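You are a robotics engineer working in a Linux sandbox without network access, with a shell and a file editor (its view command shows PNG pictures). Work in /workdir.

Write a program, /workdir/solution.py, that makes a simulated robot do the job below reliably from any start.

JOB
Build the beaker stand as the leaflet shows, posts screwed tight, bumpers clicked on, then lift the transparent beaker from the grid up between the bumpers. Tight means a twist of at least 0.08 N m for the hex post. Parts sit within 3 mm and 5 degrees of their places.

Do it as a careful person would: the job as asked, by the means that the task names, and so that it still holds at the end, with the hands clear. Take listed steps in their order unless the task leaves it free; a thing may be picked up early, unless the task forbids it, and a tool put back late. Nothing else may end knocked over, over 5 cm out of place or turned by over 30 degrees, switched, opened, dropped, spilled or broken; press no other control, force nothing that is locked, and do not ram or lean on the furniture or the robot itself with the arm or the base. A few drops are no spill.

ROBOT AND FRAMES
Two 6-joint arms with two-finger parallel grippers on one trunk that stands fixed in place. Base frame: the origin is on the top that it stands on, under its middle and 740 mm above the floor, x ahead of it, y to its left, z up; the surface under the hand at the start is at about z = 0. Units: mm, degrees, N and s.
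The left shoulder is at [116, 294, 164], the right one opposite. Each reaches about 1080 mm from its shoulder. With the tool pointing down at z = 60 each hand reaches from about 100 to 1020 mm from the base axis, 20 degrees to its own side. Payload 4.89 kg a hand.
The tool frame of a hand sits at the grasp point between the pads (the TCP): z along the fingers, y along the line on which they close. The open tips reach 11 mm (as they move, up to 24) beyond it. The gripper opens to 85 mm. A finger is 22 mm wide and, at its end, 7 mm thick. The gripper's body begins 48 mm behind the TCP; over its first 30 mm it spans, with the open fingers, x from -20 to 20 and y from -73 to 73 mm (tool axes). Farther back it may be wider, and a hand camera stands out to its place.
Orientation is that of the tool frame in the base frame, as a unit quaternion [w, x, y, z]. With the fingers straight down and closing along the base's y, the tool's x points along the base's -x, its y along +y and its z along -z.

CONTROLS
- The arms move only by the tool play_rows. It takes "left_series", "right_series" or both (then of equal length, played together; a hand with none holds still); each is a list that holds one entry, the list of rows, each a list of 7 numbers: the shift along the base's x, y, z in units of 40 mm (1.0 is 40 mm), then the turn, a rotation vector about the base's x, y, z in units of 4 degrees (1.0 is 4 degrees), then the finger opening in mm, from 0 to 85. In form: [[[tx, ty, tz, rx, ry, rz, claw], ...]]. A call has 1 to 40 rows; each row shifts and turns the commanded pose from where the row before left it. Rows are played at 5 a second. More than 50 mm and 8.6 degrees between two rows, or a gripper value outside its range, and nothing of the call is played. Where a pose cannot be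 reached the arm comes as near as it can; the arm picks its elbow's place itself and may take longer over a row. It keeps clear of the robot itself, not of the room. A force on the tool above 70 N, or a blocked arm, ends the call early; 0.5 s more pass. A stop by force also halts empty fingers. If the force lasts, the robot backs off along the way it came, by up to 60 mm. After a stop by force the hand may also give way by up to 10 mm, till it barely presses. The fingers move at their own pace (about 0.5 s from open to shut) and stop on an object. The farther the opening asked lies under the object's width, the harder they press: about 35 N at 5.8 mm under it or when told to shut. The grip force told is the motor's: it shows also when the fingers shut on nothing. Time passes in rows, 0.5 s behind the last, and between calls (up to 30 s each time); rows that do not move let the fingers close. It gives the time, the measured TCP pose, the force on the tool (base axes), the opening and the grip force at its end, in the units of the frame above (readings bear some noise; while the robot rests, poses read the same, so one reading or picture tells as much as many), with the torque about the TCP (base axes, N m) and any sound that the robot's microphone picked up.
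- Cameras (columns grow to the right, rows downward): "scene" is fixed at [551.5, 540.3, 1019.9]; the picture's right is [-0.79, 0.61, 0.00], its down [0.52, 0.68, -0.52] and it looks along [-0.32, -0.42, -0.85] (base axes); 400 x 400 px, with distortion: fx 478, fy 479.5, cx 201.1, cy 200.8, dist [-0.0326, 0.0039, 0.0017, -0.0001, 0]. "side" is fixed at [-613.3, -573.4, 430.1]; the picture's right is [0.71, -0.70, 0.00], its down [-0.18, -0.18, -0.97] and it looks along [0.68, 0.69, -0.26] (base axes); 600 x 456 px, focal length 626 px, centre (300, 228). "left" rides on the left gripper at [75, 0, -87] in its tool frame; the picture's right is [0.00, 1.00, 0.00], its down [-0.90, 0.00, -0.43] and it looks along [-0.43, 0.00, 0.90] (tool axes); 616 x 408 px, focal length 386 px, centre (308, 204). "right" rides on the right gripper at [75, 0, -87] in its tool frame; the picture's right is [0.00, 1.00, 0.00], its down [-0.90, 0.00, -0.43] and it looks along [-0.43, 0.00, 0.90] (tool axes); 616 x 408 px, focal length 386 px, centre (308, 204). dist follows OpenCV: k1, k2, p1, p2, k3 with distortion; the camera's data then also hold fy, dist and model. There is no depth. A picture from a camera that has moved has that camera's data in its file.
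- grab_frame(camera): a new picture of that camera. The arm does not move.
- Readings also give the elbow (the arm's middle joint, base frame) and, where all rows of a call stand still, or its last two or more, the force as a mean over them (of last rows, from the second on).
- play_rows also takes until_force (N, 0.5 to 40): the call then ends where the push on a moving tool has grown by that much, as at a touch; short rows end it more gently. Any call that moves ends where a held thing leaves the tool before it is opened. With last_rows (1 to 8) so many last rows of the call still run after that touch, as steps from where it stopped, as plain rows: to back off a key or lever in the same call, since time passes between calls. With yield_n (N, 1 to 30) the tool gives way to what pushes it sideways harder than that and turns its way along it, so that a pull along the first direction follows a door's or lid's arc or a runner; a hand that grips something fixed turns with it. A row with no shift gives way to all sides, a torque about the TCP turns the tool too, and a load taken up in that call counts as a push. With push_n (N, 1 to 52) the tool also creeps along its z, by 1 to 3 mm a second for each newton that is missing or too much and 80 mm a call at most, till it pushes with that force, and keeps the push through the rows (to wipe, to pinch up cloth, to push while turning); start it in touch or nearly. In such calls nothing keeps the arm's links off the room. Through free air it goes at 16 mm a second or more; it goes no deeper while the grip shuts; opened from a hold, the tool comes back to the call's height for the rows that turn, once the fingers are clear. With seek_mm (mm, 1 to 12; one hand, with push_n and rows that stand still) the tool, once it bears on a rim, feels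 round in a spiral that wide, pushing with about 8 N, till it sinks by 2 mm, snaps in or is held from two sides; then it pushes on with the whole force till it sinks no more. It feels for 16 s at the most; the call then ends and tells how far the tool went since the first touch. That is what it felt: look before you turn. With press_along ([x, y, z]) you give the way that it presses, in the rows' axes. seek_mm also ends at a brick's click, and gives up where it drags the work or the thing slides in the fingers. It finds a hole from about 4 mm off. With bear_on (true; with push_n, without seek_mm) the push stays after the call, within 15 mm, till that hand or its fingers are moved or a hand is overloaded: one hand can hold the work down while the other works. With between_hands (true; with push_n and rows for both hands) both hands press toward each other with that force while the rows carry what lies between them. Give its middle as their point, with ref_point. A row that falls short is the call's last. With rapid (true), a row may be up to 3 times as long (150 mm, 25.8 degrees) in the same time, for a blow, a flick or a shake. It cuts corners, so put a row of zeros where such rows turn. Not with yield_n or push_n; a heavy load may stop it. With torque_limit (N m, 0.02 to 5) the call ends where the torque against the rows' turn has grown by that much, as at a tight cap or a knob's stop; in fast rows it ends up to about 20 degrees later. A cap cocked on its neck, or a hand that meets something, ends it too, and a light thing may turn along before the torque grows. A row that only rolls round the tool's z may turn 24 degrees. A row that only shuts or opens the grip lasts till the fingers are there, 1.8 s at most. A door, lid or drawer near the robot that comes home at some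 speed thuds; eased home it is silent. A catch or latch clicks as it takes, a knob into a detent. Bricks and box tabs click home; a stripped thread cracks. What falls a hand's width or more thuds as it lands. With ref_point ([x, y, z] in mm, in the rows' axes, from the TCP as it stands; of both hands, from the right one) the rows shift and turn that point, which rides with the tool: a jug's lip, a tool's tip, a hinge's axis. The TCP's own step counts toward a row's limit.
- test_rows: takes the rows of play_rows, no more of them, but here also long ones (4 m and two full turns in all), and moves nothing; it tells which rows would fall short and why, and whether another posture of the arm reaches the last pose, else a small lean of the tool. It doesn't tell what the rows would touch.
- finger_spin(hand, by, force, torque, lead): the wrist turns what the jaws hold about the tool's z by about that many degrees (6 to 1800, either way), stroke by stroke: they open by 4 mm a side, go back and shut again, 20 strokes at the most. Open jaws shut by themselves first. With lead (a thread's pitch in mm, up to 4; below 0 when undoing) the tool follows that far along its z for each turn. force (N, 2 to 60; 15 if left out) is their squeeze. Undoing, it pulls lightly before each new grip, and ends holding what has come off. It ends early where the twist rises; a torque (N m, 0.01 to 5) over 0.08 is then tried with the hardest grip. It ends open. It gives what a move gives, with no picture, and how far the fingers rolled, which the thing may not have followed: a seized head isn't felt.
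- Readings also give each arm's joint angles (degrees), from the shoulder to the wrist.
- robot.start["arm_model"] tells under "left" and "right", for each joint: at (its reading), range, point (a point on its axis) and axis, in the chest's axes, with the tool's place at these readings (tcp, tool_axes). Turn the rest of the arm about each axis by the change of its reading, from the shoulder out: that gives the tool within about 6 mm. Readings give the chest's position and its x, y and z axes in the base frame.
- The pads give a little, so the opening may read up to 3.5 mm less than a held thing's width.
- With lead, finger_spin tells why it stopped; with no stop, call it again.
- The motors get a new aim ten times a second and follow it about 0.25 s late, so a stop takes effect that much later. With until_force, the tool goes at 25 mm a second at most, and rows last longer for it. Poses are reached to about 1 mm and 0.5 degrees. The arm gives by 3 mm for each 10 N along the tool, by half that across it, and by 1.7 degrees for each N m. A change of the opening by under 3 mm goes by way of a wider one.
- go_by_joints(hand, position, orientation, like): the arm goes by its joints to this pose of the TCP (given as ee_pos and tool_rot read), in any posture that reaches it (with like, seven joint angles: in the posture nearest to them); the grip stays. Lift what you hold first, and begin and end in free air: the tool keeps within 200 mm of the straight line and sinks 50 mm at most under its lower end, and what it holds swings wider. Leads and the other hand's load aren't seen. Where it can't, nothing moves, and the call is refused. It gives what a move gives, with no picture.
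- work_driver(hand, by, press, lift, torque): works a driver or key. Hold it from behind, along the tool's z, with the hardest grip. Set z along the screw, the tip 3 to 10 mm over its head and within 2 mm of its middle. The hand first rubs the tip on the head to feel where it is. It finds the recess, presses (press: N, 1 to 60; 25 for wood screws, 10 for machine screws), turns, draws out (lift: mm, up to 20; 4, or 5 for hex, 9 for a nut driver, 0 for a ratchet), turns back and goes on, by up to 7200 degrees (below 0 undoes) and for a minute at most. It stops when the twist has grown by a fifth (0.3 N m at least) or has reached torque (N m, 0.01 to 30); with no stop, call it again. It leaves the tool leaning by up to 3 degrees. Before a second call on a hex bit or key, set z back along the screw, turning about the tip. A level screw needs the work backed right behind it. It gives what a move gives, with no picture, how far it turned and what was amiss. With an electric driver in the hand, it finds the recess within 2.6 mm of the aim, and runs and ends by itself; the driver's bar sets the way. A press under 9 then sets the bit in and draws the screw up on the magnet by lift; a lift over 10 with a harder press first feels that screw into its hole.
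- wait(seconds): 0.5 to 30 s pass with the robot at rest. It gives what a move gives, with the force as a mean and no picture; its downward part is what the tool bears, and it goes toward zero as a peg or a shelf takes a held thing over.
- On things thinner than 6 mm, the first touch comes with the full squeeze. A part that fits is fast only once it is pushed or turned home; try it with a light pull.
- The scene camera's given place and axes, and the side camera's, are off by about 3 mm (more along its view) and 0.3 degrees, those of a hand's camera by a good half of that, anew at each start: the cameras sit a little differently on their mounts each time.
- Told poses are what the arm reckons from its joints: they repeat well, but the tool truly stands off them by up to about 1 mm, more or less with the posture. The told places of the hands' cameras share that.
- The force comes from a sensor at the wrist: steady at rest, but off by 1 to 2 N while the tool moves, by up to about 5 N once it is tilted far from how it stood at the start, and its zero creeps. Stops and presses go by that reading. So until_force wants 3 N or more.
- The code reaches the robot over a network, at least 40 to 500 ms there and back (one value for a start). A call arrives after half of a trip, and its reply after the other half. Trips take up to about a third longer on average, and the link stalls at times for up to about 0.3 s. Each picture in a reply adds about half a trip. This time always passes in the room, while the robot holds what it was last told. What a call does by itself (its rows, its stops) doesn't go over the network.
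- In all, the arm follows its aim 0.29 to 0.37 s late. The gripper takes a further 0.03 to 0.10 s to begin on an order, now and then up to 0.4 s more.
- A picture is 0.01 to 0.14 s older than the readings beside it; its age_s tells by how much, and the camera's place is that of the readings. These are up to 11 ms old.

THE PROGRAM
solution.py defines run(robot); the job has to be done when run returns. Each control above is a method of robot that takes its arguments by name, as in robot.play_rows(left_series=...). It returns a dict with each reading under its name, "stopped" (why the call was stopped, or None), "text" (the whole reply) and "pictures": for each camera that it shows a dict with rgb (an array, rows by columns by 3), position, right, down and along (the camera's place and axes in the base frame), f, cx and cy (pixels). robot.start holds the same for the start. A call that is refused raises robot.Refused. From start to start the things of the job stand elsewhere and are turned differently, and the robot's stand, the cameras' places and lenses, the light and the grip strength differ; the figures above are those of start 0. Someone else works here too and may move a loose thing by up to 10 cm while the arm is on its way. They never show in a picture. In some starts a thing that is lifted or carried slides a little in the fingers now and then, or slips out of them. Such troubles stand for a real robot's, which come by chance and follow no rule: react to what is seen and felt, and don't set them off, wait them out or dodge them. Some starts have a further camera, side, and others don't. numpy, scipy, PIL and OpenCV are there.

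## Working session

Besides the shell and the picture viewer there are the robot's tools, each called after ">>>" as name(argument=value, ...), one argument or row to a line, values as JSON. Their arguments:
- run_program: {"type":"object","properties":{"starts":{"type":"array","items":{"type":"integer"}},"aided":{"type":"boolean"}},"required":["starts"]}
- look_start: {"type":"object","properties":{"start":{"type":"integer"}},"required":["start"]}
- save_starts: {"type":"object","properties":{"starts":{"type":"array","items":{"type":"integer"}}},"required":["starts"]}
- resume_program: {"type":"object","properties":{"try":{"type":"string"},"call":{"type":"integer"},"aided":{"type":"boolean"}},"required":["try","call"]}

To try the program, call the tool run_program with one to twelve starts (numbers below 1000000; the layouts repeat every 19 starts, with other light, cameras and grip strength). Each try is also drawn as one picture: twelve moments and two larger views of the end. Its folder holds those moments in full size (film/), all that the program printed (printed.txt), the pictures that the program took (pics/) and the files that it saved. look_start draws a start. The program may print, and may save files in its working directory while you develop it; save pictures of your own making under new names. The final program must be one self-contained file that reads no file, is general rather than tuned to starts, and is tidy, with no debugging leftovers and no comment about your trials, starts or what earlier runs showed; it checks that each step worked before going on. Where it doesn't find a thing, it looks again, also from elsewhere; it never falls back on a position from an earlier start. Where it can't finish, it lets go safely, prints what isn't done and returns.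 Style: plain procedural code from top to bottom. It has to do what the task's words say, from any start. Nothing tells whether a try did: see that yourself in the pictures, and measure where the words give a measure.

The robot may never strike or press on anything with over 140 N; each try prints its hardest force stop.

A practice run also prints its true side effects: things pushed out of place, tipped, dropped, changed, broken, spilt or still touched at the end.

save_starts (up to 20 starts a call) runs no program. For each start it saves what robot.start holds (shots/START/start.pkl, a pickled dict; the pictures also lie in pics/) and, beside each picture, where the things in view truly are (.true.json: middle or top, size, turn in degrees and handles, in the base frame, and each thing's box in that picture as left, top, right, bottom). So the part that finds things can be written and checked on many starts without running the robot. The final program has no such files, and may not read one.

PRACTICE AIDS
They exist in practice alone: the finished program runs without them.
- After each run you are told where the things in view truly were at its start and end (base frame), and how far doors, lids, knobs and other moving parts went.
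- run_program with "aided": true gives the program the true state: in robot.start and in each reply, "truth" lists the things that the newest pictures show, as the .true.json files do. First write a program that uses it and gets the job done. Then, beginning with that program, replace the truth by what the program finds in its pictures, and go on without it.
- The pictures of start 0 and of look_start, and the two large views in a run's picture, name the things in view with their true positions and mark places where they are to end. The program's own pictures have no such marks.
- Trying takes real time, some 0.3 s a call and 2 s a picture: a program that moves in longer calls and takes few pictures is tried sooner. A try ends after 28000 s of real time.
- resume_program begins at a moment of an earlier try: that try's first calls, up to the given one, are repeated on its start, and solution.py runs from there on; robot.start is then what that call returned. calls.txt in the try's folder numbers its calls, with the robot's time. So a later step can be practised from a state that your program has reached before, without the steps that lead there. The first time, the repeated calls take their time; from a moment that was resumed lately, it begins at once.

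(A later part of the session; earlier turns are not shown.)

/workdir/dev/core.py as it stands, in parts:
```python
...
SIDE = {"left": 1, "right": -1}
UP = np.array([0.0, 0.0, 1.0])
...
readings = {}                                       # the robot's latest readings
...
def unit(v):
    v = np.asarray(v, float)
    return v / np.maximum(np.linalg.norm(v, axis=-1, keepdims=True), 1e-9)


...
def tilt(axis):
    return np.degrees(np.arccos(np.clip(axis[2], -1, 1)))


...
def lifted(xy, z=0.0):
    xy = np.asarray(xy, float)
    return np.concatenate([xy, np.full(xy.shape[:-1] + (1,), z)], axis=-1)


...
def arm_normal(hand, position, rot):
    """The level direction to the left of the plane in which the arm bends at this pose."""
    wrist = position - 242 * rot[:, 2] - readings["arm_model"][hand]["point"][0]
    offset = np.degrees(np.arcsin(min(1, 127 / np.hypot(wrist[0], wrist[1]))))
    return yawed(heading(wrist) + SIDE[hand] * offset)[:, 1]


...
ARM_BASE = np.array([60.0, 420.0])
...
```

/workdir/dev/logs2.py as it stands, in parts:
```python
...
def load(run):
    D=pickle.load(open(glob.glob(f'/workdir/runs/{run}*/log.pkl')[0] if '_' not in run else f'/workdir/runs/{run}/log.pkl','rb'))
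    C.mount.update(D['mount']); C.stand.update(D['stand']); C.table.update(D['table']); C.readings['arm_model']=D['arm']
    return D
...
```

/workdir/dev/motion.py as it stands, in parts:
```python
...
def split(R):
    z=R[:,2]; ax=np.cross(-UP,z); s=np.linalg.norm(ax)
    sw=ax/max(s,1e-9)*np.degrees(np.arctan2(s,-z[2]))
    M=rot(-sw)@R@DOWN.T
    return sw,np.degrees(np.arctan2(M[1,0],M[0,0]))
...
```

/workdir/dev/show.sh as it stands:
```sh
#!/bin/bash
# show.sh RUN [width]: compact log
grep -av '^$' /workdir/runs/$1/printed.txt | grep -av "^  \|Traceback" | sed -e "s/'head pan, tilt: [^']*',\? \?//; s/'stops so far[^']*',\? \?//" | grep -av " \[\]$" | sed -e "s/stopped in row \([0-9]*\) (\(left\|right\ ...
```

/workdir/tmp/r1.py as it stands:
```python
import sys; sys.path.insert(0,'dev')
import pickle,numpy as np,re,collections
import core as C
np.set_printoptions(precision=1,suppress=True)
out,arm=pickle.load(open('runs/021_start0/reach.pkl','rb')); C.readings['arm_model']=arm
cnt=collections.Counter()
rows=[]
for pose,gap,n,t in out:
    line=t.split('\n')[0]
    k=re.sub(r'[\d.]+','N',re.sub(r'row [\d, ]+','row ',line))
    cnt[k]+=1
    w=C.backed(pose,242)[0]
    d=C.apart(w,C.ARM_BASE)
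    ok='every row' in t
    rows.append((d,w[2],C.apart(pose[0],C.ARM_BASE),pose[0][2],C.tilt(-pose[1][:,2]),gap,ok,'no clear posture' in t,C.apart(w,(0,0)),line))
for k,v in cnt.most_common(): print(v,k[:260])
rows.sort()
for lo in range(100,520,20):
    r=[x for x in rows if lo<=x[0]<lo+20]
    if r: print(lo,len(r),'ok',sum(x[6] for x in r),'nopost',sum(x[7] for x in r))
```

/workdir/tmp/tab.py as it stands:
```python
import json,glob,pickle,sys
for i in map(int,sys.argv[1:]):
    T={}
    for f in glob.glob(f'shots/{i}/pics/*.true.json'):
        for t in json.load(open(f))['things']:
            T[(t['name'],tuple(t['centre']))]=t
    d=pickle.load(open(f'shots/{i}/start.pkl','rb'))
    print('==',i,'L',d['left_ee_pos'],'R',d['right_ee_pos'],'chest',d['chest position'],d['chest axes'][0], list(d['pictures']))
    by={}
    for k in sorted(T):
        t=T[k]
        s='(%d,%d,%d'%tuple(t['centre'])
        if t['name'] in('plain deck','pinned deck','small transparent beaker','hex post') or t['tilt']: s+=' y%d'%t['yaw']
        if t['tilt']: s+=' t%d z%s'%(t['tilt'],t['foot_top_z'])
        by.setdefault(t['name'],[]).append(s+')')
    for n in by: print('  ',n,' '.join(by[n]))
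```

```bash
cd /workdir && python3 tmp/r1.py; cat > tmp/r3.py <<'E'
import sys; sys.path.insert(0,'dev')
import pickle,numpy as np,re,collections,cv2
import core as C
from core import *
np.set_printoptions(precision=1,suppress=True)
out,arm=pickle.load(open('runs/021_start0/reach.pkl','rb')); C.readings['arm_model']=arm
rows=[]
for pose,gap,n,t in out:
    line=t.split('\n')[0]; hand='left'
    wrist = pose[0] - 242 * pose[1][:, 2]
    across = SIDE[hand] * arm_normal(hand, *pose)
    bend = wrist - 100 * SIDE[hand] * unit(np.cross(pose[1][:, 2], across))
    fw=np.cross(arm_normal(hand,*pose),UP)
    sh=lifted(ARM_BASE,164)
    ok='every row' in t
    u=(wrist-sh)@fw; v=(bend-sh)@fw
    r=np.hypot(v,bend[2]-164)
    elbow=180-np.degrees(np.arccos((425**2+392**2-r*r)/2/425/392))
    rows.append((np.linalg.norm(wrist-sh),r,elbow,v,bend[2],ok,tilt(-pose[1][:,2]),line[27:140]))
rows.sort(key=lambda x:x[1])
for x in rows:
    if x[0]<300: print('%.0f r%.0f e%.0f v%.0f z%.0f %s t%.0f %s'%x)
E
python3 tmp/r3.py | head -150
```

```text
508 every row is in reach
33 left hand would fall short: row (row : the arm would meet the robot's body; short by N mm and N degrees; another posture of the arm reaches the last pose)
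24 left hand would fall short: row (row : the arm would meet the robot's body; short by N mm and N degrees; no clear posture reaches the last pose from here; it does with the tool turned by [N, N, -N] degrees about the base axes)
19 left hand would fall short: row (row : the arm would meet the robot's body; short by N mm and N degrees; no clear posture reaches the last pose from here; it does with the tool turned by [N, N, N] degrees about the base axes)
10 left hand would fall short: row (row : the arm would meet the robot's body; short by N mm and N degrees; no clear posture reaches the last pose from here; it does with the tool turned by [N, -N, N] degrees about the base axes)
8 left hand would fall short: row (row : the arm would meet the robot's body; short by N mm and N degrees; no clear posture reaches the last pose from here; it does with the tool turned by [-N, N, -N] degrees about the base axes)
6 left hand would fall short: row (row : joint N at its end (N is at the shoulder); short by N mm and N degrees; another posture of the arm reaches the last pose)
6 left hand would fall short: row (row : the arm can't take that pose from this posture; short by N mm and N degrees; no clear posture reaches the last pose from here; it does with the tool turned by [N, N, N] degrees about the base axes)
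6 left hand would fall short: row (row : the arm would meet the robot's body; short by N mm and N degrees; no clear posture reaches the last pose from here; it does with the tool turned by [-N, N, N] degrees about the base axes)
5 left hand would fall short: row (row : the arm would meet the robot's body; short by N mm and N degrees; no clear posture reaches the last pose from here; it does with the tool turned by [-N, -N, N] degrees about the base axes)
5 left hand would fall short: row (row : the arm can't take that pose from this posture; short by N mm and N degrees; no clear posture reaches the last pose from here; it does with the tool turned by [N, -N, N] degrees about the base axes)
5 left hand would fall short: row (row : the arm would meet the robot's body; short by N mm and N degrees; no clear posture reaches the last pose from here; it does with the tool turned by [-N, -N, -N] degrees about the base axes)
2 left hand would fall short: row (row : the arm would meet the robot's body; short by N mm and N degrees; no clear posture reaches the last pose from here; it does with the tool turned by [N, -N, -N] degrees about the base axes)
1 left hand would fall short: row (row : the arm can't take that pose from this posture; short by N mm and N degrees; no clear posture reaches the last pose from here; it does with the tool turned by [N, N, -N] degrees about the base axes)
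1 left hand would fall short: row (row : the arm would meet the robot's body; short by N mm and N degrees; no clear posture reaches the last pose from here)
1 left hand would fall short: row (row : joint N at its end (N is at the shoulder); short by N mm and N degrees; no clear posture reaches the last pose from here; it does with the tool turned by [N, -N, N] degrees about the base axes)
100 4 ok 0 nopost 4
120 8 ok 0 nopost 8
140 7 ok 0 nopost 7
160 14 ok 0 nopost 11
180 29 ok 12 nopost 9
200 48 ok 20 nopost 14
220 54 ok 25 nopost 23
240 65 ok 52 nopost 12
260 59 ok 57 nopost 1
280 62 ok 62 nopost 0
300 50 ok 48 nopost 0
320 57 ok 57 nopost 0
340 55 ok 54 nopost 0
360 30 ok 28 nopost 0
380 33 ok 33 nopost 0
400 25 ok 25 nopost 0
420 13 ok 12 nopost 0
440 9 ok 9 nopost 0
460 7 ok 7 nopost 0
480 5 ok 5 nopost 0
157 r15 enan v-14 z171 False t36  row 6, 7, 18, 19, 20 (row 6: joint 6 at its end (1 is at the shoulder); short by 1.0 mm and 5.0 degrees; no clea
171 r27 enan v3 z191 False t36  row 8, 9, 10 (row 8: the arm would meet the robot's body; short by 17.0 mm and 0.0 degrees; no clear posture rea
185 r36 e178 v27 z188 False t36  row 6, 7, 8 (row 6: the arm would meet the robot's body; short by 26.0 mm and 0.0 degrees; no clear posture reac
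190 r43 e176 v43 z173 False t36  row 8, 9, 10 (row 8: the arm would meet the robot's body; short by 34.0 mm and 0.0 degrees; another posture of t
190 r46 e175 v46 z168 False t36  row 7, 8, 9 (row 7: the arm would meet the robot's body; short by 40.0 mm and 0.0 degrees; no clear posture reac
158 r48 e175 v-26 z204 False t36  row 8, 9, 10 (row 8: the arm would meet the robot's body; short by 38.0 mm and 0.0 degrees; no clear posture rea
206 r66 e172 v45 z212 False t24  row 6, 7 (row 6: the arm would meet the robot's body; short by 105.0 mm and 0.0 degrees; another posture of the 
207 r71 e171 v38 z225 False t24  row 17, 18 (row 17: the arm would meet the robot's body; short by 95.0 mm and 0.0 degrees; another posture of th
144 r74 e171 v-67 z195 False t36  row 6, 7, 8, 9, 10 (row 6: the arm can't take that pose from this posture; short by 5.0 mm and 0.0 degrees; no c
216 r74 e171 v69 z192 False t36  row 8, 9, 10 (row 8: the arm would meet the robot's body; short by 9.0 mm and 0.0 degrees; another posture of th
207 r75 e171 v41 z227 False t24  row 9, 10 (row 9: the arm would meet the robot's body; short by 90.0 mm and 0.0 degrees; another posture of the 
217 r76 e170 v69 z195 False t36  row 5, 6, 7 (row 5: the arm would meet the robot's body; short by 3.0 mm and 0.0 degrees; another posture of the
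220 r80 e170 v74 z195 False t36  row 8, 9 (row 8: the arm would meet the robot's body; short by 107.0 mm and 0.0 degrees; another posture of the 
204 r86 e169 v24 z246 False t12  row 7, 8, 9 (row 7: the arm would meet the robot's body; short by 21.0 mm and 0.0 degrees; no clear posture reac
226 r87 e169 v84 z189 False t36  row 8, 9, 10 (row 8: the arm would meet the robot's body; short by 3.0 mm and 0.0 degrees; another posture of th
200 r89 e168 v17 z252 False t12  row 9, 10 (row 9: the arm would meet the robot's body; short by 96.0 mm and 0.0 degrees; no clear posture reache
226 r90 e168 v89 z176 False t36  row 8, 9, 10 (row 8: the arm would meet the robot's body; short by 6.0 mm and 0.0 degrees; another posture of th
200 r93 e168 v8 z256 False t12  row 7, 8, 9 (row 7: the arm would meet the robot's body; short by 29.0 mm and 0.0 degrees; no clear posture reac
214 r93 e168 v40 z248 False t12  row 12, 13 (row 12: the arm would meet the robot's body; short by 70.0 mm and 0.0 degrees; another posture of th
232 r95 e168 v90 z193 False t36  row 8, 9 (row 8: the arm would meet the robot's body; short by 102.0 mm and 0.0 degrees; another posture of the 
232 r95 e167 v85 z207 False t36  row 11, 12 (row 11: the arm would meet the robot's body; short by 92.0 mm and 0.0 degrees; another posture of th
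131 r96 e167 v-93 z189 False t36  row 4, 5, 6, 7, 8 (row 4: the arm can't take that pose from this posture; short by 21.0 mm and 0.0 degrees; no c
233 r97 e167 v95 z183 False t36  row 8, 9 (row 8: the arm would meet the robot's body; short by 107.0 mm and 0.0 degrees; another posture of the 
134 r97 e167 v-93 z190 False t36  row 6, 7, 8, 9, 10 (row 6: the arm can't take that pose from this posture; short by 72.0 mm and 0.0 degrees; no 
234 r98 e167 v77 z225 False t24  row 6, 7 (row 6: the arm would meet the robot's body; short by 77.0 mm and 0.0 degrees; another posture of the a
215 r100 e167 v50 z251 False t24  row 10, 11 (row 10: the arm would meet the robot's body; short by 63.0 mm and 0.0 degrees; another posture of th
119 r101 e167 v-94 z201 False t36  row 7, 8, 9, 10, 11 (row 7: the arm can't take that pose from this posture; short by 71.0 mm and 0.0 degrees; no
232 r102 e166 v39 z259 False t36  row 7, 8 (row 7: the arm would meet the robot's body; short by 60.0 mm and 0.0 degrees; another posture of the a
240 r104 e166 v97 z201 False t36  row 9, 10 (row 9: the arm would meet the robot's body; short by 85.0 mm and 0.0 degrees; another posture of the 
225 r106 e166 v18 z268 False t36  row 5, 6 (row 5: the arm would meet the robot's body; short by 56.0 mm and 0.0 degrees; another posture of the a
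150 r107 e166 v-93 z215 False t24  row 7, 8, 9, 10, 11 (row 7: the arm can't take that pose from this posture; short by 21.0 mm and 0.0 degrees; no
230 r108 e165 v63 z252 False t12  row 9, 10 (row 9: the arm would meet the robot's body; short by 57.0 mm and 0.0 degrees; another posture of the 
222 r108 e165 v50 z260 False t12  row 7, 8 (row 7: the arm would meet the robot's body; short by 54.0 mm and 0.0 degrees; another posture of the a
162 r110 e165 v-47 z263 False t24  row 8, 9, 10 (row 8: the arm would meet the robot's body; short by 104.0 mm and 0.0 degrees; no clear posture re
235 r111 e165 v71 z249 False t12  row 11, 12 (row 11: the arm would meet the robot's body; short by 57.0 mm and 0.0 degrees; another posture of th
231 r111 e165 v64 z255 False t12  row 10, 11 (row 10: the arm would meet the robot's body; short by 55.0 mm and 0.0 degrees; another posture of th
199 r111 e165 v3 z275 False t12  row 7, 8, 9 (row 7: the arm would meet the robot's body; short by 77.0 mm and 0.0 degrees; no clear posture reac
232 r112 e165 v66 z254 False t12  row 9, 10 (row 9: the arm would meet the robot's body; short by 55.0 mm and 0.0 degrees; another posture of the 
238 r112 e165 v76 z247 False t12  row 9, 10 (row 9: the arm would meet the robot's body; short by 55.0 mm and 0.0 degrees; another posture of the 
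240 r113 e165 v78 z246 False t12  row 8, 9 (row 8: the arm would meet the robot's body; short by 55.0 mm and 0.0 degrees; another posture of the a
247 r115 e165 v67 z257 False t36  row 7, 8 (row 7: the arm would meet the robot's body; short by 51.0 mm and 0.0 degrees; another posture of the a
251 r116 e164 v106 z212 False t24  row 8, 9 (row 8: the arm would meet the robot's body; short by 67.0 mm and 0.0 degrees; another posture of the a
245 r117 e164 v59 z264 False t36  row 8, 9 (row 8: the arm would meet the robot's body; short by 46.0 mm and 0.0 degrees; another posture of the a
236 r117 e164 v72 z256 False t12  row 9, 10 (row 9: the arm would meet the robot's body; short by 49.0 mm and 0.0 degrees; another posture of the 
240 r118 e164 v71 z258 False t12  row 10, 11 (row 10: the arm would meet the robot's body; short by 48.0 mm and 0.0 degrees; another posture of th
245 r118 e164 v85 z247 False t12  row 8, 9 (row 8: the arm would meet the robot's body; short by 51.0 mm and 0.0 degrees; another posture of the a
230 r120 e164 v55 z271 False t12  row 8, 9 (row 8: the arm would meet the robot's body; short by 42.0 mm and 0.0 degrees; no clear posture reaches
227 r120 e164 v53 z272 False t0  row 7, 8 (row 7: the arm would meet the robot's body; short by 112.0 mm and 0.0 degrees; no clear posture reache
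228 r122 e164 v56 z272 False t0  row 7, 8 (row 7: the arm would meet the robot's body; short by 41.0 mm and 0.0 degrees; no clear posture reaches
164 r122 e163 v-12 z286 False t36  row 5, 6, 7, 8, 9 (row 5: the arm would meet the robot's body; short by 16.0 mm and 0.0 degrees; no clear postur
217 r123 e163 v48 z277 False t24  row 7, 8, 9 (row 7: the arm would meet the robot's body; short by 34.0 mm and 0.0 degrees; no clear posture reac
257 r123 e163 v118 z198 False t36  row 10, 11 (row 10: the arm would meet the robot's body; short by 66.0 mm and 0.0 degrees; no clear posture reac
245 r124 e163 v84 z255 False t12  row 6, 7 (row 6: the arm would meet the robot's body; short by 43.0 mm and 0.0 degrees; no clear posture reaches
216 r124 e163 v42 z280 False t12  row 7, 8, 9 (row 7: the arm would meet the robot's body; short by 84.0 mm and 0.0 degrees; no clear posture reac
238 r124 e163 v77 z261 False t24  row 10, 11 (row 10: the arm would meet the robot's body; short by 39.0 mm and 0.0 degrees; no clear posture reac
258 r125 e163 v121 z196 False t36  row 17, 18 (row 17: the arm would meet the robot's body; short by 63.0 mm and 0.0 degrees; no clear posture reac
241 r125 e163 v72 z266 False t12  row 7, 8 (row 7: the arm would meet the robot's body; short by 38.0 mm and 0.0 degrees; no clear posture reaches
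162 r127 e163 v-43 z284 False t24  row 5, 6, 7, 8, 9 (row 5: the arm would meet the robot's body; short by 35.0 mm and 0.0 degrees; no clear postur
254 r127 e163 v99 z244 False t24  row 8, 9 (row 8: the arm would meet the robot's body; short by 39.0 mm and 0.0 degrees; no clear posture reaches
252 r128 e163 v87 z258 False t12  row 10, 11 (row 10: the arm would meet the robot's body; short by 37.0 mm and 0.0 degrees; no clear posture reac
230 r129 e162 v51 z282 False t0  row 8, 9 (row 8: the arm would meet the robot's body; short by 98.0 mm and 0.0 degrees; no clear posture reaches
253 r129 e162 v110 z231 False t36  row 10, 11 (row 10: the arm would meet the robot's body; short by 41.0 mm and 0.0 degrees; no clear posture reac
181 r131 e162 v-85 z263 False t36  row 7, 8, 9, 10 (row 7: the arm can't take that pose from this posture; short by 65.0 mm and 0.0 degrees; no cle
263 r131 e162 v92 z257 False t36  row 6, 7 (row 6: the arm would meet the robot's body; short by 35.0 mm and 0.0 degrees; no clear posture reaches
241 r131 e162 v74 z272 False t0  row 11, 12 (row 11: the arm would meet the robot's body; short by 32.0 mm and 0.0 degrees; no clear posture reac
258 r132 e162 v116 z228 False t36  row 8, 9 (row 8: the arm would meet the robot's body; short by 38.0 mm and 0.0 degrees; no clear posture reaches
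241 r133 e162 v72 z276 False t12  row 8, 9 (row 8: the arm would meet the robot's body; short by 28.0 mm and 0.0 degrees; no clear posture reaches
252 r134 e162 v94 z259 False t24  row 7, 8 (row 7: the arm would meet the robot's body; short by 32.0 mm and 0.0 degrees; no clear posture reaches
214 r134 e162 v67 z280 False t36  row 6, 7, 8 (row 6: the arm would meet the robot's body; short by 71.0 mm and 0.0 degrees; no clear posture reac
123 r134 e162 v-98 z256 False t36  row 5, 6, 7, 8, 9 (row 5: the arm can't take that pose from this posture; short by 41.0 mm and 0.0 degrees; no c
228 r136 e161 v72 z279 False t24  row 6, 7, 8 (row 6: the arm would meet the robot's body; short by 50.0 mm and 0.0 degrees; no clear posture reac
241 r136 e161 v67 z282 False t0  row 7, 8 (row 7: the arm would meet the robot's body; short by 26.0 mm and 0.0 degrees; no clear posture reaches
141 r136 e161 v-97 z259 False t36  row 6, 7, 8, 9, 10 (row 6: the arm can't take that pose from this posture; short by 38.0 mm and 0.0 degrees; no 
268 r136 e161 v127 z212 False t24  row 8, 9 (row 8: the arm would meet the robot's body; short by 37.0 mm and 0.0 degrees; no clear posture reaches
247 r136 e161 v83 z272 False t0  row 6, 7 (row 6: the arm would meet the robot's body; short by 54.0 mm and 0.0 degrees; no clear posture reaches
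257 r136 e161 v94 z263 False t12  row 8, 9 (row 8: the arm would meet the robot's body; short by 26.0 mm and 0.0 degrees; no clear posture reaches
142 r137 e161 v-100 z257 False t24  row 6, 7, 8, 9, 10 (row 6: the arm can't take that pose from this posture; short by 31.0 mm and 0.0 degrees; no 
241 r138 e161 v10 z301 False t24  row 5, 6 (row 5: the arm would meet the robot's body; short by 53.0 mm and 0.0 degrees; no clear posture reaches
256 r139 e161 v98 z263 False t12  row 7, 8 (row 7: the arm would meet the robot's body; short by 23.0 mm and 0.0 degrees; no clear posture reaches
271 r140 e161 v125 z226 False t24  row 9, 10 (row 9: the arm would meet the robot's body; short by 26.0 mm and 0.0 degrees; no clear posture reache
252 r140 e161 v60 z291 False t36  row 8, 9 (row 8: the arm would meet the robot's body; short by 18.0 mm and 0.0 degrees; no clear posture reaches
263 r141 e161 v102 z262 False t12  row 9, 10 (row 9: the arm would meet the robot's body; short by 20.0 mm and 0.0 degrees; no clear posture reache
267 r142 e161 v108 z257 False t12  row 8, 9 (row 8: the arm would meet the robot's body; short by 19.0 mm and 0.0 degrees; no clear posture reaches
266 r142 e161 v107 z258 False t12  row 17, 18 (row 17: the arm would meet the robot's body; short by 19.0 mm and 0.0 degrees; no clear posture reac
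253 r143 e160 v93 z272 False t12  row 8, 9 (row 8: the arm would meet the robot's body; short by 18.0 mm and 0.0 degrees; no clear posture reaches
251 r143 e160 v32 z303 False t24  row 9, 10 (row 9: the arm would meet the robot's body; short by 18.0 mm and 0.0 degrees; no clear posture reache
255 r143 e160 v94 z272 False t0  row 8, 9 (row 8: the arm would meet the robot's body; short by 18.0 mm and 0.0 degrees; no clear posture reaches
257 r144 e160 v95 z272 False t0  row 6, 7 (row 6: the arm would meet the robot's body; short by 17.0 mm and 0.0 degrees; no clear posture reaches
258 r144 e160 v47 z301 False t24  row 5, 6 (row 5: the arm would meet the robot's body; short by 15.0 mm and 0.0 degrees; no clear posture reaches
244 r145 e160 v16 z308 False t24  row 6, 7 (row 6: the arm would meet the robot's body; short by 43.0 mm and 0.0 degrees; no clear posture reaches
254 r145 e160 v85 z282 False t0  row 10, 11 (row 10: the arm would meet the robot's body; short by 15.0 mm and 0.0 degrees; no clear posture reac
258 r146 e160 v103 z267 False t24  row 7, 8 (row 7: the arm would meet the robot's body; short by 16.0 mm and 0.0 degrees; no clear posture reaches
255 r146 e160 v87 z282 False t0  row 6, 7 (row 6: the arm would meet the robot's body; short by 37.0 mm and 0.0 degrees; no clear posture reaches
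256 r148 e160 v89 z282 False t0  row 6, 7 (row 6: the arm would meet the robot's body; short by 12.0 mm and 0.0 degrees; no clear posture reaches
261 r148 e160 v98 z275 False t12  row 7, 8 (row 7: the arm would meet the robot's body; short by 12.0 mm and 0.0 degrees; no clear posture reaches
258 r149 e159 v91 z282 False t0  row 9, 10 (row 9: the arm would meet the robot's body; short by 10.0 mm and 0.0 degrees; no clear posture reache
264 r149 e159 v57 z302 False t24  row 5, 6 (row 5: the arm would meet the robot's body; short by 11.0 mm and 0.0 degrees; no clear posture reaches
240 r150 e159 v71 z296 False t12  row 7, 8 (row 7: the arm would meet the robot's body; short by 86.0 mm and 0.0 degrees; no clear posture reaches
276 r151 e159 v124 z250 False t12  row 9 (row 9: the arm would meet the robot's body; short by 3.0 mm and 0.0 degrees; no clear posture reaches the
254 r151 e159 v90 z286 False t12  row 10, 11 (row 10: the arm would meet the robot's body; short by 6.0 mm and 0.0 degrees; no clear posture reach
259 r152 e159 v46 z308 False t24  row 9, 10 (row 9: the arm would meet the robot's body; short by 9.0 mm and 0.0 degrees; no clear posture reaches
278 r152 e159 v128 z246 True t12 
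278 r152 e159 v152 z177 False t36  row 17, 18 (row 17: the arm would meet the robot's body; short by 23.0 mm and 0.0 degrees; no clear posture reac
255 r153 e159 v97 z282 False t12  row 7, 8 (row 7: the arm would meet the robot's body; short by 5.0 mm and 0.0 degrees; no clear posture reaches 
268 r153 e159 v112 z267 False t12  row 7, 8 (row 7: the arm would meet the robot's body; short by 6.0 mm and 0.0 degrees; no clear posture reaches 
264 r153 e159 v111 z270 False t24  row 10, 11 (row 10: the arm would meet the robot's body; short by 6.0 mm and 0.0 degrees; no clear posture reach
256 r153 e159 v98 z282 False t12  row 7, 8 (row 7: the arm would meet the robot's body; short by 3.0 mm and 0.0 degrees; no clear posture reaches 
267 r153 e159 v109 z272 False t0  row 9, 10 (row 9: the arm would meet the robot's body; short by 5.0 mm and 0.0 degrees; no clear posture reaches
283 r156 e159 v135 z241 True t24 
276 r156 e158 v134 z244 True t36 
280 r156 e158 v155 z181 True t36 
262 r157 e158 v72 z304 False t36  row 7, 8 (row 7: the arm would meet the robot's body; short by 4.0 mm and 0.0 degrees; no clear posture reaches 
267 r157 e158 v104 z282 True t0 
253 r157 e158 v89 z294 True t12 
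261 r159 e158 v105 z284 True t12 
274 r160 e158 v118 z272 True t0 
233 r160 e158 v98 z291 False t36  row 8, 9, 10, 11, 12 (row 8: the arm would meet the robot's body; short by 13.0 mm and 0.0 degrees; no clear pos
272 r161 e158 v110 z282 True t0 
290 r161 e158 v155 z208 True t36 
273 r161 e158 v110 z282 True t0 
277 r162 e158 v121 z272 True t0 
277 r163 e157 v122 z272 True t0 
277 r163 e157 v122 z272 True t0 
263 r163 e157 v108 z286 True t12 
292 r164 e157 v155 z218 True t36 
292 r165 e157 v154 z221 True t36 
289 r165 e157 v136 z257 True t12 
272 r166 e157 v112 z285 True t12 
278 r166 e157 v125 z272 True t12 
267 r167 e157 v113 z286 True t12 
251 r167 e157 v100 z298 False t24  row 8, 9, 10 (row 8: the arm would meet the robot's body; short by 77.0 mm and 0.0 degrees; no clear posture rea
296 r168 e157 v164 z198 True t36 
297 r168 e157 v159 z219 True t24 
292 r169 e157 v168 z178 True t36 
283 r169 e157 v131 z271 True t12 
260 r170 e156 v130 z273 True t36 
298 r170 e156 v155 z235 True t24 
279 r170 e156 v129 z275 True t24 
282 r170 e156 v123 z282 True t0 
298 r170 e156 v158 z227 True t24 
288 r171 e156 v149 z247 True t36 
295 r171 e156 v143 z258 True t12 
283 r171 e156 v124 z282 True t0 
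281 r172 e156 v137 z268 True t24 
223 r172 e156 v-51 z328 False t24  row 7, 8 (row 7: the arm would meet the robot's body; short by 72.0 mm and 0.0 degrees; no clear posture reaches
298 r173 e156 v152 z246 True t24 
300 r174 e156 v172 z192 True t36 
280 r174 e156 v128 z282 True t12 
298 r174 e156 v147 z257 True t12 
300 r176 e156 v164 z227 True t36 /workdir/tmp/r3.py:18: RuntimeWarning: invalid value encountered in arccos
  elbow=180-np.degrees(np.arccos((425**2+392**2-r*r)/2/425/392))
```

```bash
cd /workdir && python3 tmp/tab.py 0 1 2 3 4 5 6 7 8 9 10 11 12 13 14 15 16 17 18 | grep -E "==|deck|bumper|spacer|hex" | cut -c1-150 | sed 's/ L \[.*//' 
```

```text
== 0
   brass spacer (62,190,35) (157,58,35) (337,233,41) (381,83,35)
   guide bumper (108,135,11) (119,-77,11) (119,25,11) (161,104,11)
   hex post (186,195,44 y-90) (241,195,44 y-90) (279,187,44 y70) (351,195,44 y-90)
   pinned deck (274,-330,22 y-129 t8 z[0.0, 44.0])
   plain deck (261,432,22 y-170 t10 z[0.0, 45.0])
== 1
   brass spacer (148,-14,35) (468,-22,35) (475,290,35) (517,90,35)
   guide bumper (203,-77,11) (206,-123,11) (257,-193,11) (261,-19,11)
   hex post (285,45,44 y-90) (340,45,44 y-90) (342,-16,22 y3 t70 z[-4.0, 49.0]) (450,45,44 y-90)
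   pinned deck (374,-462,24 y-148 t9 z[0.0, 48.0])
   plain deck (266,229,20 y121 t7 z[0.0, 40.0])
== 2
   brass spacer (113,93,35) (121,52,35) (140,-83,35) (430,23,35)
   guide bumper (131,-173,11) (167,49,11) (190,-87,11) (296,93,11)
   hex post (236,145,44 y-90) (310,182,44 y-88) (346,145,44 y-90) (391,131,44 y-77)
   pinned deck (392,-356,20 y-170 t8 z[0.0, 41.0])
   plain deck (285,377,23 y114 t9 z[0.0, 46.0])
== 3
   brass spacer (423,-37,35) (428,-87,35) (437,319,35) (499,215,35)
   guide bumper (141,-113,11) (164,-72,11) (197,-158,11) (226,21,11)
   hex post (235,95,44 y-90) (296,82,44 y-103) (345,95,44 y-90) (385,96,44 y-82)
   pinned deck (345,-436,20 y-90 t9 z[0.0, 40.0])
   plain deck (271,282,25 y146)
== 4
   brass spacer (217,151,35) (501,21,35) (535,128,35) (541,378,35)
   guide bumper (176,167,11) (180,37,11) (236,31,11) (275,50,11)
   hex post (267,233,44 y-5) (340,245,44 y-90) (395,245,44 y-90) (450,245,44 y-90)
   pinned deck (405,-289,20 y-96 t8 z[0.0, 40.0])
   plain deck (326,507,20 y-128 t7 z[0.0, 40.0])
== 5
   brass spacer (61,99,35) (475,415,35) (507,-17,35) (538,162,35)
   guide bumper (124,53,11) (169,10,11) (228,35,11) (252,-28,11)
   hex post (286,195,44 y-90) (341,195,44 y-90) (396,195,44 y-90) (441,186,44 y-73)
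   pinned deck (351,-330,21 y-10 t9 z[0.0, 43.0])
   plain deck (347,414,25 y159)
== 6
   brass spacer (301,56,35) (447,207,9 y2 t90 z[-4.0, 22.0]) (461,32,35) (481,-104,35)
   guide bumper (224,-171,11) (224,-8,11) (233,-119,11) (242,-57,11)
   hex post (286,95,44 y-90) (341,95,44 y-90) (396,95,44 y-90) (451,95,44 y-90)
   pinned deck (417,-450,20 y-38 t9 z[0.0, 39.0])
   plain deck (242,275,18 y118 t7 z[0.0, 36.0])
== 7
   brass spacer (57,85,35) (275,-36,35) (497,35,35) (517,286,35)
   guide bumper (196,-145,11) (210,-95,11) (236,21,11) (239,62,11)
   hex post (286,145,44 y-90) (339,173,44 y-38) (409,176,44 y-119) (451,145,44 y-90)
   pinned deck (334,-385,21 y169 t8 z[0.0, 41.0])
   plain deck (385,405,20 y78 t9 z[0.0, 39.0])
== 8
   brass spacer (173,-68,35) (191,-169,35) (467,36,35) (542,212,35)
   guide bumper (213,0,11) (232,-97,11) (266,87,11) (276,-41,11)
   hex post (286,145,44 y-90) (341,145,44 y-90) (396,145,44 y-90) (439,191,44 y-161)
   pinned deck (284,-364,21 y100 t10 z[0.0, 42.0])
   plain deck (264,352,20 y158 t9 z[0.0, 39.0])
== 9
   brass spacer (58,-67,35) (404,-26,35) (411,96,35) (454,185,35)
   guide bumper (99,-220,11) (135,-110,11) (154,-185,11) (160,-43,11)
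   hex post (186,45,44 y-90) (235,75,44 y107) (296,45,44 y-90) (366,89,44 y48)
   pinned deck (343,-453,20 y89 t9 z[0.0, 39.0])
   plain deck (199,212,24 y-17 t10 z[0.0, 47.0])
== 10
   brass spacer (498,-61,35) (514,111,35) (515,313,35) (524,72,35)
   guide bumper (163,33,11) (201,-115,11) (259,43,11) (266,-225,11)
   hex post (286,145,44 y-90) (341,145,44 y-90) (396,145,44 y-90) (451,145,44 y-90)
   pinned deck (353,-362,24 y-73 t10 z[0.0, 48.0])
   plain deck (276,334,20 y85 t9 z[0.0, 40.0])
== 11
   brass spacer (106,201,35) (479,50,35) (494,-13,35) (539,68,35)
   guide bumper (190,26,11) (211,-84,11) (238,26,11) (254,-187,11)
   hex post (286,145,44 y-90) (341,145,44 y-90) (396,145,44 y-90) (451,145,44 y-90)
   pinned deck (435,-371,20 y-107 t9 z[0.0, 40.0])
   plain deck (404,338,25 y-64)
== 12
   brass spacer (248,43,35) (315,200,41) (511,222,35) (564,205,35)
   guide bumper (129,15,11) (173,-12,11) (211,-138,11) (276,2,11)
   hex post (286,145,44 y-90) (341,145,44 y-90) (396,145,44 y-90) (451,145,44 y-90)
   pinned deck (318,-404,19 y72 t8 z[0.0, 38.0])
   plain deck (287,350,22 y-22 t8 z[0.0, 44.0])
== 13
   brass spacer (73,46,35) (445,88,20 y31 t70 z[-3.0, 44.0]) (479,250,35) (574,181,35)
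   guide bumper (180,9,11) (205,-57,11) (247,86,11) (260,-166,11)
   hex post (286,145,44 y-90) (341,145,44 y-90) (396,145,44 y-90) (476,193,44 y-88)
   pinned deck (405,-385,21 y-5 t9 z[0.0, 41.0])
   plain deck (282,318,21 y-70 t8 z[0.0, 43.0])
== 14
   brass spacer (224,231,35) (363,186,41) (460,43,35) (522,67,35)
   guide bumper (187,-43,11) (197,-83,11) (206,-125,11) (262,16,11)
   hex post (285,145,44 y-90) (340,145,44 y-90) (395,145,44 y-90) (450,145,44 y-90)
   pinned deck (342,-367,23 y5 t11 z[0.0, 46.0])
   plain deck (251,344,18 y-80 t7 z[0.0, 37.0])
== 15
   brass spacer (108,72,35) (165,180,35) (172,122,35) (220,104,35)
   guide bumper (189,-109,11) (211,-12,11) (213,-151,11) (266,-83,11)
   hex post (286,95,44 y-90) (341,95,44 y-90) (396,95,44 y-90) (451,95,44 y-90)
   pinned deck (388,-420,22 y92 t11 z[0.0, 45.0])
   plain deck (377,292,25 y158)
== 16
   brass spacer (119,183,35) (175,-80,35) (200,147,35) (495,98,35)
   guide bumper (203,-172,11) (230,-246,11) (245,-98,11) (269,-61,11)
   hex post (286,45,44 y-90) (341,45,44 y-90) (387,71,44 y-64) (451,45,44 y-90)
   pinned deck (420,-469,22 y79 t11 z[0.0, 45.0])
   plain deck (403,301,21 y-52 t7 z[0.0, 41.0])
== 17
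   brass spacer (152,28,35) (193,249,35) (323,181,41) (478,-27,35)
   guide bumper (238,-26,11) (239,-175,11) (246,-74,11) (255,60,11)
   hex post (286,145,44 y-90) (341,145,44 y-90) (396,145,44 y-90) (451,145,44 y-90)
   pinned deck (353,-403,19 y-9 t7 z[0.0, 38.0])
   plain deck (390,405,20 y-139 t7 z[0.0, 41.0])
== 18
   brass spacer (82,-88,35) (154,104,35) (160,-33,35) (190,107,35)
   guide bumper (186,-143,11) (217,-207,11) (257,-122,11) (273,2,11)
   hex post (286,95,44 y-90) (341,95,44 y-90) (396,95,44 y-90) (529,29,10 y79 t90 z[0.0, 19.0])
   pinned deck (399,-404,25 y-70)
   plain deck (410,284,25 y-104 t11 z[0.0, 50.0])
```

```bash
cd /workdir && sed -i "s/    if x\[0\]<300: print.*/    if x[1]>153 and not x[5]: print('%.0f r%.0f e%.0f v%.0f z%.0f %s t%.0f %s'%x)/" tmp/r3.py && python3 tmp/r3.py 2>/dev/null; grep -n "deck" runs/019_start0/printed.txt | grep -E "hold|FETCH" | head; dev/show.sh 019_start0 | sed -n '/FETCH.*plain deck/,/seated/p' | head -30
```

```text
264 r153 e159 v111 z270 False t24  row 10, 11 (row 10: the arm would meet the robot's body; short by 6.0 mm and 0.0 degrees; no clear posture reach
256 r153 e159 v98 z282 False t12  row 7, 8 (row 7: the arm would meet the robot's body; short by 3.0 mm and 0.0 degrees; no clear posture reaches 
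267 r153 e159 v109 z272 False t0  row 9, 10 (row 9: the arm would meet the robot's body; short by 5.0 mm and 0.0 degrees; no clear posture reaches
262 r157 e158 v72 z304 False t36  row 7, 8 (row 7: the arm would meet the robot's body; short by 4.0 mm and 0.0 degrees; no clear posture reaches 
233 r160 e158 v98 z291 False t36  row 8, 9, 10, 11, 12 (row 8: the arm would meet the robot's body; short by 13.0 mm and 0.0 degrees; no clear pos
251 r167 e157 v100 z298 False t24  row 8, 9, 10 (row 8: the arm would meet the robot's body; short by 77.0 mm and 0.0 degrees; no clear posture rea
223 r172 e156 v-51 z328 False t24  row 7, 8 (row 7: the arm would meet the robot's body; short by 72.0 mm and 0.0 degrees; no clear posture reaches
246 r181 e155 v-13 z345 False t12  row 6, 7 (row 6: the arm would meet the robot's body; short by 73.0 mm and 0.0 degrees; no clear posture reaches
245 r182 e155 v-16 z345 False t12  row 8, 9 (row 8: the arm would meet the robot's body; short by 92.0 mm and 0.0 degrees; no clear posture reaches
266 r183 e155 v141 z280 False t36  row 6, 7, 8 (row 6: the arm would meet the robot's body; short by 69.0 mm and 0.0 degrees; another posture of th
217 r188 e154 v-98 z324 False t24  row 6, 7, 8, 9 (row 6: the arm can't take that pose from this posture; short by 12.0 mm and 0.0 degrees; no clea
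184 r188 e154 v-100 z323 False t36  row 6, 7, 8, 9 (row 6: the arm can't take that pose from this posture; short by 75.0 mm and 0.0 degrees; no clea
175 r198 e152 v-98 z336 False t36  row 6, 7, 8, 9 (row 6: the arm can't take that pose from this posture; short by 50.0 mm and 0.0 degrees; no clea
262 r198 e152 v24 z360 False t12  row 8, 9 (row 8: the arm would meet the robot's body; short by 85.0 mm and 0.0 degrees; no clear posture reaches
278 r199 e152 v54 z356 False t12  row 7, 8 (row 7: the arm would meet the robot's body; short by 4.0 mm and 0.0 degrees; no clear posture reaches 
223 r200 e152 v-51 z358 False t24  row 7, 8, 9, 10 (row 7: the arm would meet the robot's body; short by 12.0 mm and 0.0 degrees; no clear posture 
285 r204 e151 v166 z283 False t36  row 7, 8, 9 (row 7: the arm would meet the robot's body; short by 58.0 mm and 0.0 degrees; another posture of th
259 r204 e151 v18 z368 False t12  row 9, 10 (row 9: the arm would meet the robot's body; short by 122.0 mm and 0.0 degrees; no clear posture reach
210 r206 e151 v-14 z369 False t36  row 7, 8, 9, 10 (row 7: the arm would meet the robot's body; short by 31.0 mm and 0.0 degrees; no clear posture 
264 r207 e151 v28 z369 False t12  row 7, 8 (row 7: the arm would meet the robot's body; short by 116.0 mm and 0.0 degrees; no clear posture reache
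252 r212 e150 v69 z365 False t36  row 7, 8 (row 7: the arm would meet the robot's body; short by 123.0 mm and 0.0 degrees; no clear posture reache
297 r241 e146 v110 z378 False t24  row 10, 11 (row 10: the arm would meet the robot's body; short by 85.0 mm and 0.0 degrees; no clear posture reac
365 r267 e142 v180 z362 False t0  row 6, 7 (row 6: joint 6 at its end (1 is at the shoulder); short by 2.0 mm and 4.0 degrees; another posture of 
366 r281 e140 v186 z374 False t12  row 6, 7, 8 (row 6: joint 6 at its end (1 is at the shoulder); short by 1.0 mm and 5.0 degrees; another posture 
403 r301 e137 v227 z362 False t0  row 6, 7 (row 6: joint 6 at its end (1 is at the shoulder); short by 2.0 mm and 4.0 degrees; another posture of 
418 r340 e131 v264 z379 False t24  row 6, 7, 8 (row 6: joint 6 at its end (1 is at the shoulder); short by 1.0 mm and 5.0 degrees; another posture 
449 r354 e129 v252 z412 False t0  row 4, 5 (row 4: joint 6 at its end (1 is at the shoulder); short by 1.0 mm and 3.0 degrees; another posture of 
488 r390 e123 v301 z412 False t0  row 4, 5 (row 4: joint 6 at its end (1 is at the shoulder); short by 1.0 mm and 3.0 degrees; another posture of 
52:[255] FETCH t776 plain deck [261.3 430.5  16.7] t9 y100 s0.36
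73:[291]   hold left [262.2 504.6  30.8] lean [-9.6 -0.1] yaw 10 plain deck [ 14.4 -68.9  26.2] ax [-0.001, -0.002, -1.0] w2.9
75:[297]   resighted check_hold plain deck [267.   51.8 123.8] t5 y-0 s0.13 moved [ 0.   0.7 -3.6]
76:[297]   resighted check_hold plain deck [267.2  52.  112.2] t2 y-0 s0.13 moved [0.3 0.9 0.8]
77:[297]   resighted check_hold plain deck [266.6  51.4 136.1] t0 y0 s0.13 moved [-0.3  0.3  0.7]
78:[297]   resighted check_hold plain deck [267.3  52.1 112. ] t3 y-0 s0.14 moved [ 0.3  1.1 -5.4]
79:[297]   resighted check_hold plain deck [267.3  52.  103.3] t0 y0 s0.12 moved [0.4 0.9 0.9]
80:[297]   resighted check_hold plain deck [267.3  51.1 109.2] t6 y-0 s0.14 moved [0.3 1.4 2.2]
88:[314] FETCH t868 plain deck [269.7  50.5  76.7] t3 y2 s0.50
91:[332]   hold left [336.6  55.7  80.3] lean [-40.8  -0.1] yaw -90 plain deck [  0.1 -68.3  26.1] ax [0.0, 0.003, -1.0] w2.9
[255] FETCH t776 plain deck [261.3 430.5  16.7] t9 y100 s0.36
[256]   test: left: row 3, 4 (row 3: the arm would meet the robot's body; short by 89.0 mm and 26.0 degrees; no clear posture reaches the last
[257]   test: left: row 4, 5 (row 4: the arm would meet the robot's body; short by 64.0 mm and 23.0 degrees; no clear posture reaches the last
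   (6 tests)
[273] stock cpu75 plain deck [260.8 430.8  16.6] t9 y100 s0.40
[274]   test: left: row 6, 7 (row 6: the arm would meet the robot's body; short by 77.0 mm and 0.0 degrees; no clear posture reaches the last 
[275]   test: left: row 6, 7 (row 6: the arm would meet the robot's body; short by 77.0 mm and 0.0 degrees; no clear posture reaches the last 
   (12 tests)
[289]   resighted grasp plain deck [259.9 430.9  16.6] t9 y100 s0.47 moved [-0.9  0.   0. ]
[291]   hold left [262.2 504.6  30.8] lean [-9.6 -0.1] yaw 10 plain deck [ 14.4 -68.9  26.2] ax [-0.001, -0.002, -1.0] w2.9
[292]   seat [0. 0.]
[297]   resighted check_hold plain deck [267.   51.8 123.8] t5 y-0 s0.13 moved [ 0.   0.7 -3.6]
[297]   resighted check_hold plain deck [267.2  52.  112.2] t2 y-0 s0.13 moved [0.3 0.9 0.8]
[297]   resighted check_hold plain deck [266.6  51.4 136.1] t0 y0 s0.13 moved [-0.3  0.3  0.7]
[297]   resighted check_hold plain deck [267.3  52.1 112. ] t3 y-0 s0.14 moved [ 0.3  1.1 -5.4]
[297]   resighted check_hold plain deck [267.3  52.  103.3] t0 y0 s0.12 moved [0.4 0.9 0.9]
[297]   resighted check_hold plain deck [267.3  51.1 109.2] t6 y-0 s0.14 moved [0.3 1.4 2.2]
[297]   inhand plain deck [267.   51.  127.4] t0 y0 s0.00 slid [ 0. -0.  0.] truth-c [  1.  -10.  -12.4] yaw 90.0 tilt 40
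[299]    ['lower'] l [336.5, 36.1, 105.5] F [-0.5, 0.1, -0.5] o 2.9 ['r31 touch']
[299]   seated left [336.5  36.1 105.5] lean [ 0. -0.] yaw -90 off [-0.4  0.8  3.8] False nudge [0.  0.2 0. ]
[314] FETCH t868 plain deck [269.7  50.5  76.7] t3 y2 s0.50
[326] stock cpu84 plain deck [268.4  38.4  60.4] t41 y180 s0.41; bumper [160.4 104.3   9.7] t0 y0 s0.54; spacer [381.5  83.   33.1] t0 y0 s0.42; spacer [157.1  58.   33.8] t0 y0 s0.37
[330]   resighted grasp plain deck [268.2  39.2  60.4] t41 y180 s0.51 moved [-0.3  0.8  0. ]
[332]   hold left [336.6  55.7  80.3] lean [-40.8  -0.1] yaw -90 plain deck [  0.1 -68.3  26.1] ax [0.0, 0.003, -1.0] w2.9
[333]   seat [0. 0.]
[337]   resighted check_hold plain deck [267.5  50.4 126. ] t1 y179 s0.43 moved [-0.3 -0.4 -0.6]
[337]   resighted check_hold plain deck [267.5  50.4 126. ] t1 y179 s0.44 moved [-0.3  0.  -1.6]
[337]   resighted check_hold plain deck [267.4  50.4 125.8] t1 y179 s0.42 moved [-0.4  0.   1.2]
[337]   resighted check_hold plain deck [267.5  50.4 126. ] t1 y179 s0.44 moved [-0.3 -0.4 -4.5]
[337]   resighted check_hold plain deck [267.5  50.5 126.5] t1 y179 s0.40 moved [-0.3 -1.  -1. ]
```

```bash
cd /workdir && sed -i "s/    if x\[1\]>153 and not x\[5\]: print.*/    if x[1]>153 and x[3]<100: print('%.0f r%.0f e%.0f v%.0f z%.0f %s t%.0f %.40s'%x)/" tmp/r3.py && python3 tmp/r3.py 2>/dev/null | sort -t v -k2 -n | awk '{print $2,$4,$5,$6,$7}' | column -c 200; cat src/f_deck.py
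```

```text
# --------------------------------------------------------- finding the decks

DECK_HALF, DECK_THICK, TAB_THICK, TAB_HALF, TAB_HIGH = 69.85, 3.0, 3.0, 35.5, 14.5


def deck_edges():
    """The edges of a deck: its rim and round holes, its square holes, its tabs on the x sides."""
    rim, holes, tabs = [], [], []
    for quarter in range(4):
        rot = yawed(90 * quarter)
        rim += pieces(rot @ [DECK_HALF, -DECK_HALF, 0], rot @ [DECK_HALF, DECK_HALF, 0], [UP, UP], SIDES)
        for angle in range(0, 360, 30):
            out, along = yawed(angle).T[:2]
            rim.append([lifted(CORNERS[quarter]) + 4.6 * out, 2.4 * along, UP, UP, (FOOT, 0, 0)])
        out, along = rot.T[:2]
        for middle in lifted(DECK_NODES * PITCH) + 2.3 * out:
            holes.append([middle, 4 * along, UP, UP, (SHOULDER, 0, 0)])
            holes.append([middle - DECK_THICK * UP, 4 * along, -out, -out, (SHOULDER, 0, 0)])
    for side in (-1, 1):
        for x, face in ((DECK_HALF - TAB_THICK, -1), (DECK_HALF, 1)):
            normal = (side * face, 0, 0)
            tabs += pieces((side * x, -TAB_HALF, TAB_HIGH), (side * x, TAB_HALF, TAB_HIGH), [UP, normal], SIDES)
            for y in (-TAB_HALF, TAB_HALF):
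                tabs += pieces((side * x, y, 0), (side * x, y, TAB_HIGH), [normal, (0, y, 0)], FOOT)
    return np.array(rim), np.array(rim + holes), np.array(tabs)


DECK_RIM, DECK_FACE, DECK_TABS = deck_edges()


def edge_share(views, edges, frame):
    total = sum(edge_sums(view, edges, frame[0][None], frame[1][None], "soft") for view in views)[:, 0, :2]
    return (total[0] / (total[1] + 10)).mean()


def deck_match(views, origins, rots, layer):
    total = np.zeros((2, len(origins), 4))
    for view in views:
        if shown(view, placed((origins[0], rots[0]), lifted(CORNERS))).any():
            total += edge_sums(view, DECK_FACE, origins, rots, layer)
    shares = (total[0] / (total[1] + 10))[:, :3]
    return np.exp(np.log(np.maximum(shares, -0.05) + 0.1).mean(axis=1)) - 0.1


def decks_in(view, near, reach):
    """The frames of the decks near this frame; which sides have the tabs is left open."""
    decks = []
    for frame, nodes, pixels in lattices(view, near, reach):
        if len(nodes) < 25:
            continue
        middles = grid(*(np.arange(nodes[:, k].max() - 7, nodes[:, k].min() + 8) for k in (0, 1)))
        inside = [(np.abs(nodes - middle) <= 5).all(axis=1) for middle in middles]
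        rated = [(edge_share([view], DECK_RIM, (placed(frame, lifted(middle * PITCH)), frame[1]))
                  - 0.02 * (~own).sum(), k) for k, (middle, own) in enumerate(zip(middles, inside))
                 if own.mean() > 0.9]
        if rated and max(rated)[0] > 0.12:
            k = max(rated)[1]
            own = nodes - middles[k]
            square = cKDTree(DECK_NODES).query(own)[0] == 0
            guess = placed(frame, lifted(middles[k] * PITCH)), frame[1]
            decks.append(fitted_frame(view, guess, lifted(own[square] * PITCH), pixels[square]))
    return decks


def with_tabs(views, frame):
    """Which of the two decks it is, and its frame with the x axis toward a tab."""
    frames = [frame, (frame[0], frame[1] @ yawed(90))]
    points = grid((-68.5, 68.5), (-25, -10, 10, 25), (8, 14))
    navy = [sum(sample(view["colours"]["navy"], project(view, placed(each, points))).sum(axis=0)
                for view in views) for each in frames]
    navy = [blue / (seen + 1) for blue, seen in navy]
    if max(navy) > 0.3:
        return dict(kind="pinned deck", frame=frames[np.argmax(navy)])
    return dict(kind="plain deck", frame=max(frames, key=lambda each: edge_share(views, DECK_TABS, each)))


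def find_decks(views, middle, reach, heights):
    frames = [frame for view in views for z in heights for frame in
              decks_in(view, (at_height(view["eye"] if reach > 330 else middle, z), np.eye(3)), min(reach, 330))]
    frames.sort(key=lambda frame: -deck_match(views, frame[0][None], frame[1][None], "soft")[0])
    decks = []
    for frame in frames:
        if all(np.linalg.norm(frame[0] - deck["frame"][0]) > 45 for deck in decks):
            frame, score = best_pose(lambda o, r: deck_match(views, o, r, "sharp"), frame, np.eye(6) * 0.4, rounds=8, count=80)
            decks.append(dict(with_tabs(views, frame), score=score))
    return decksbash: column: command not found
```

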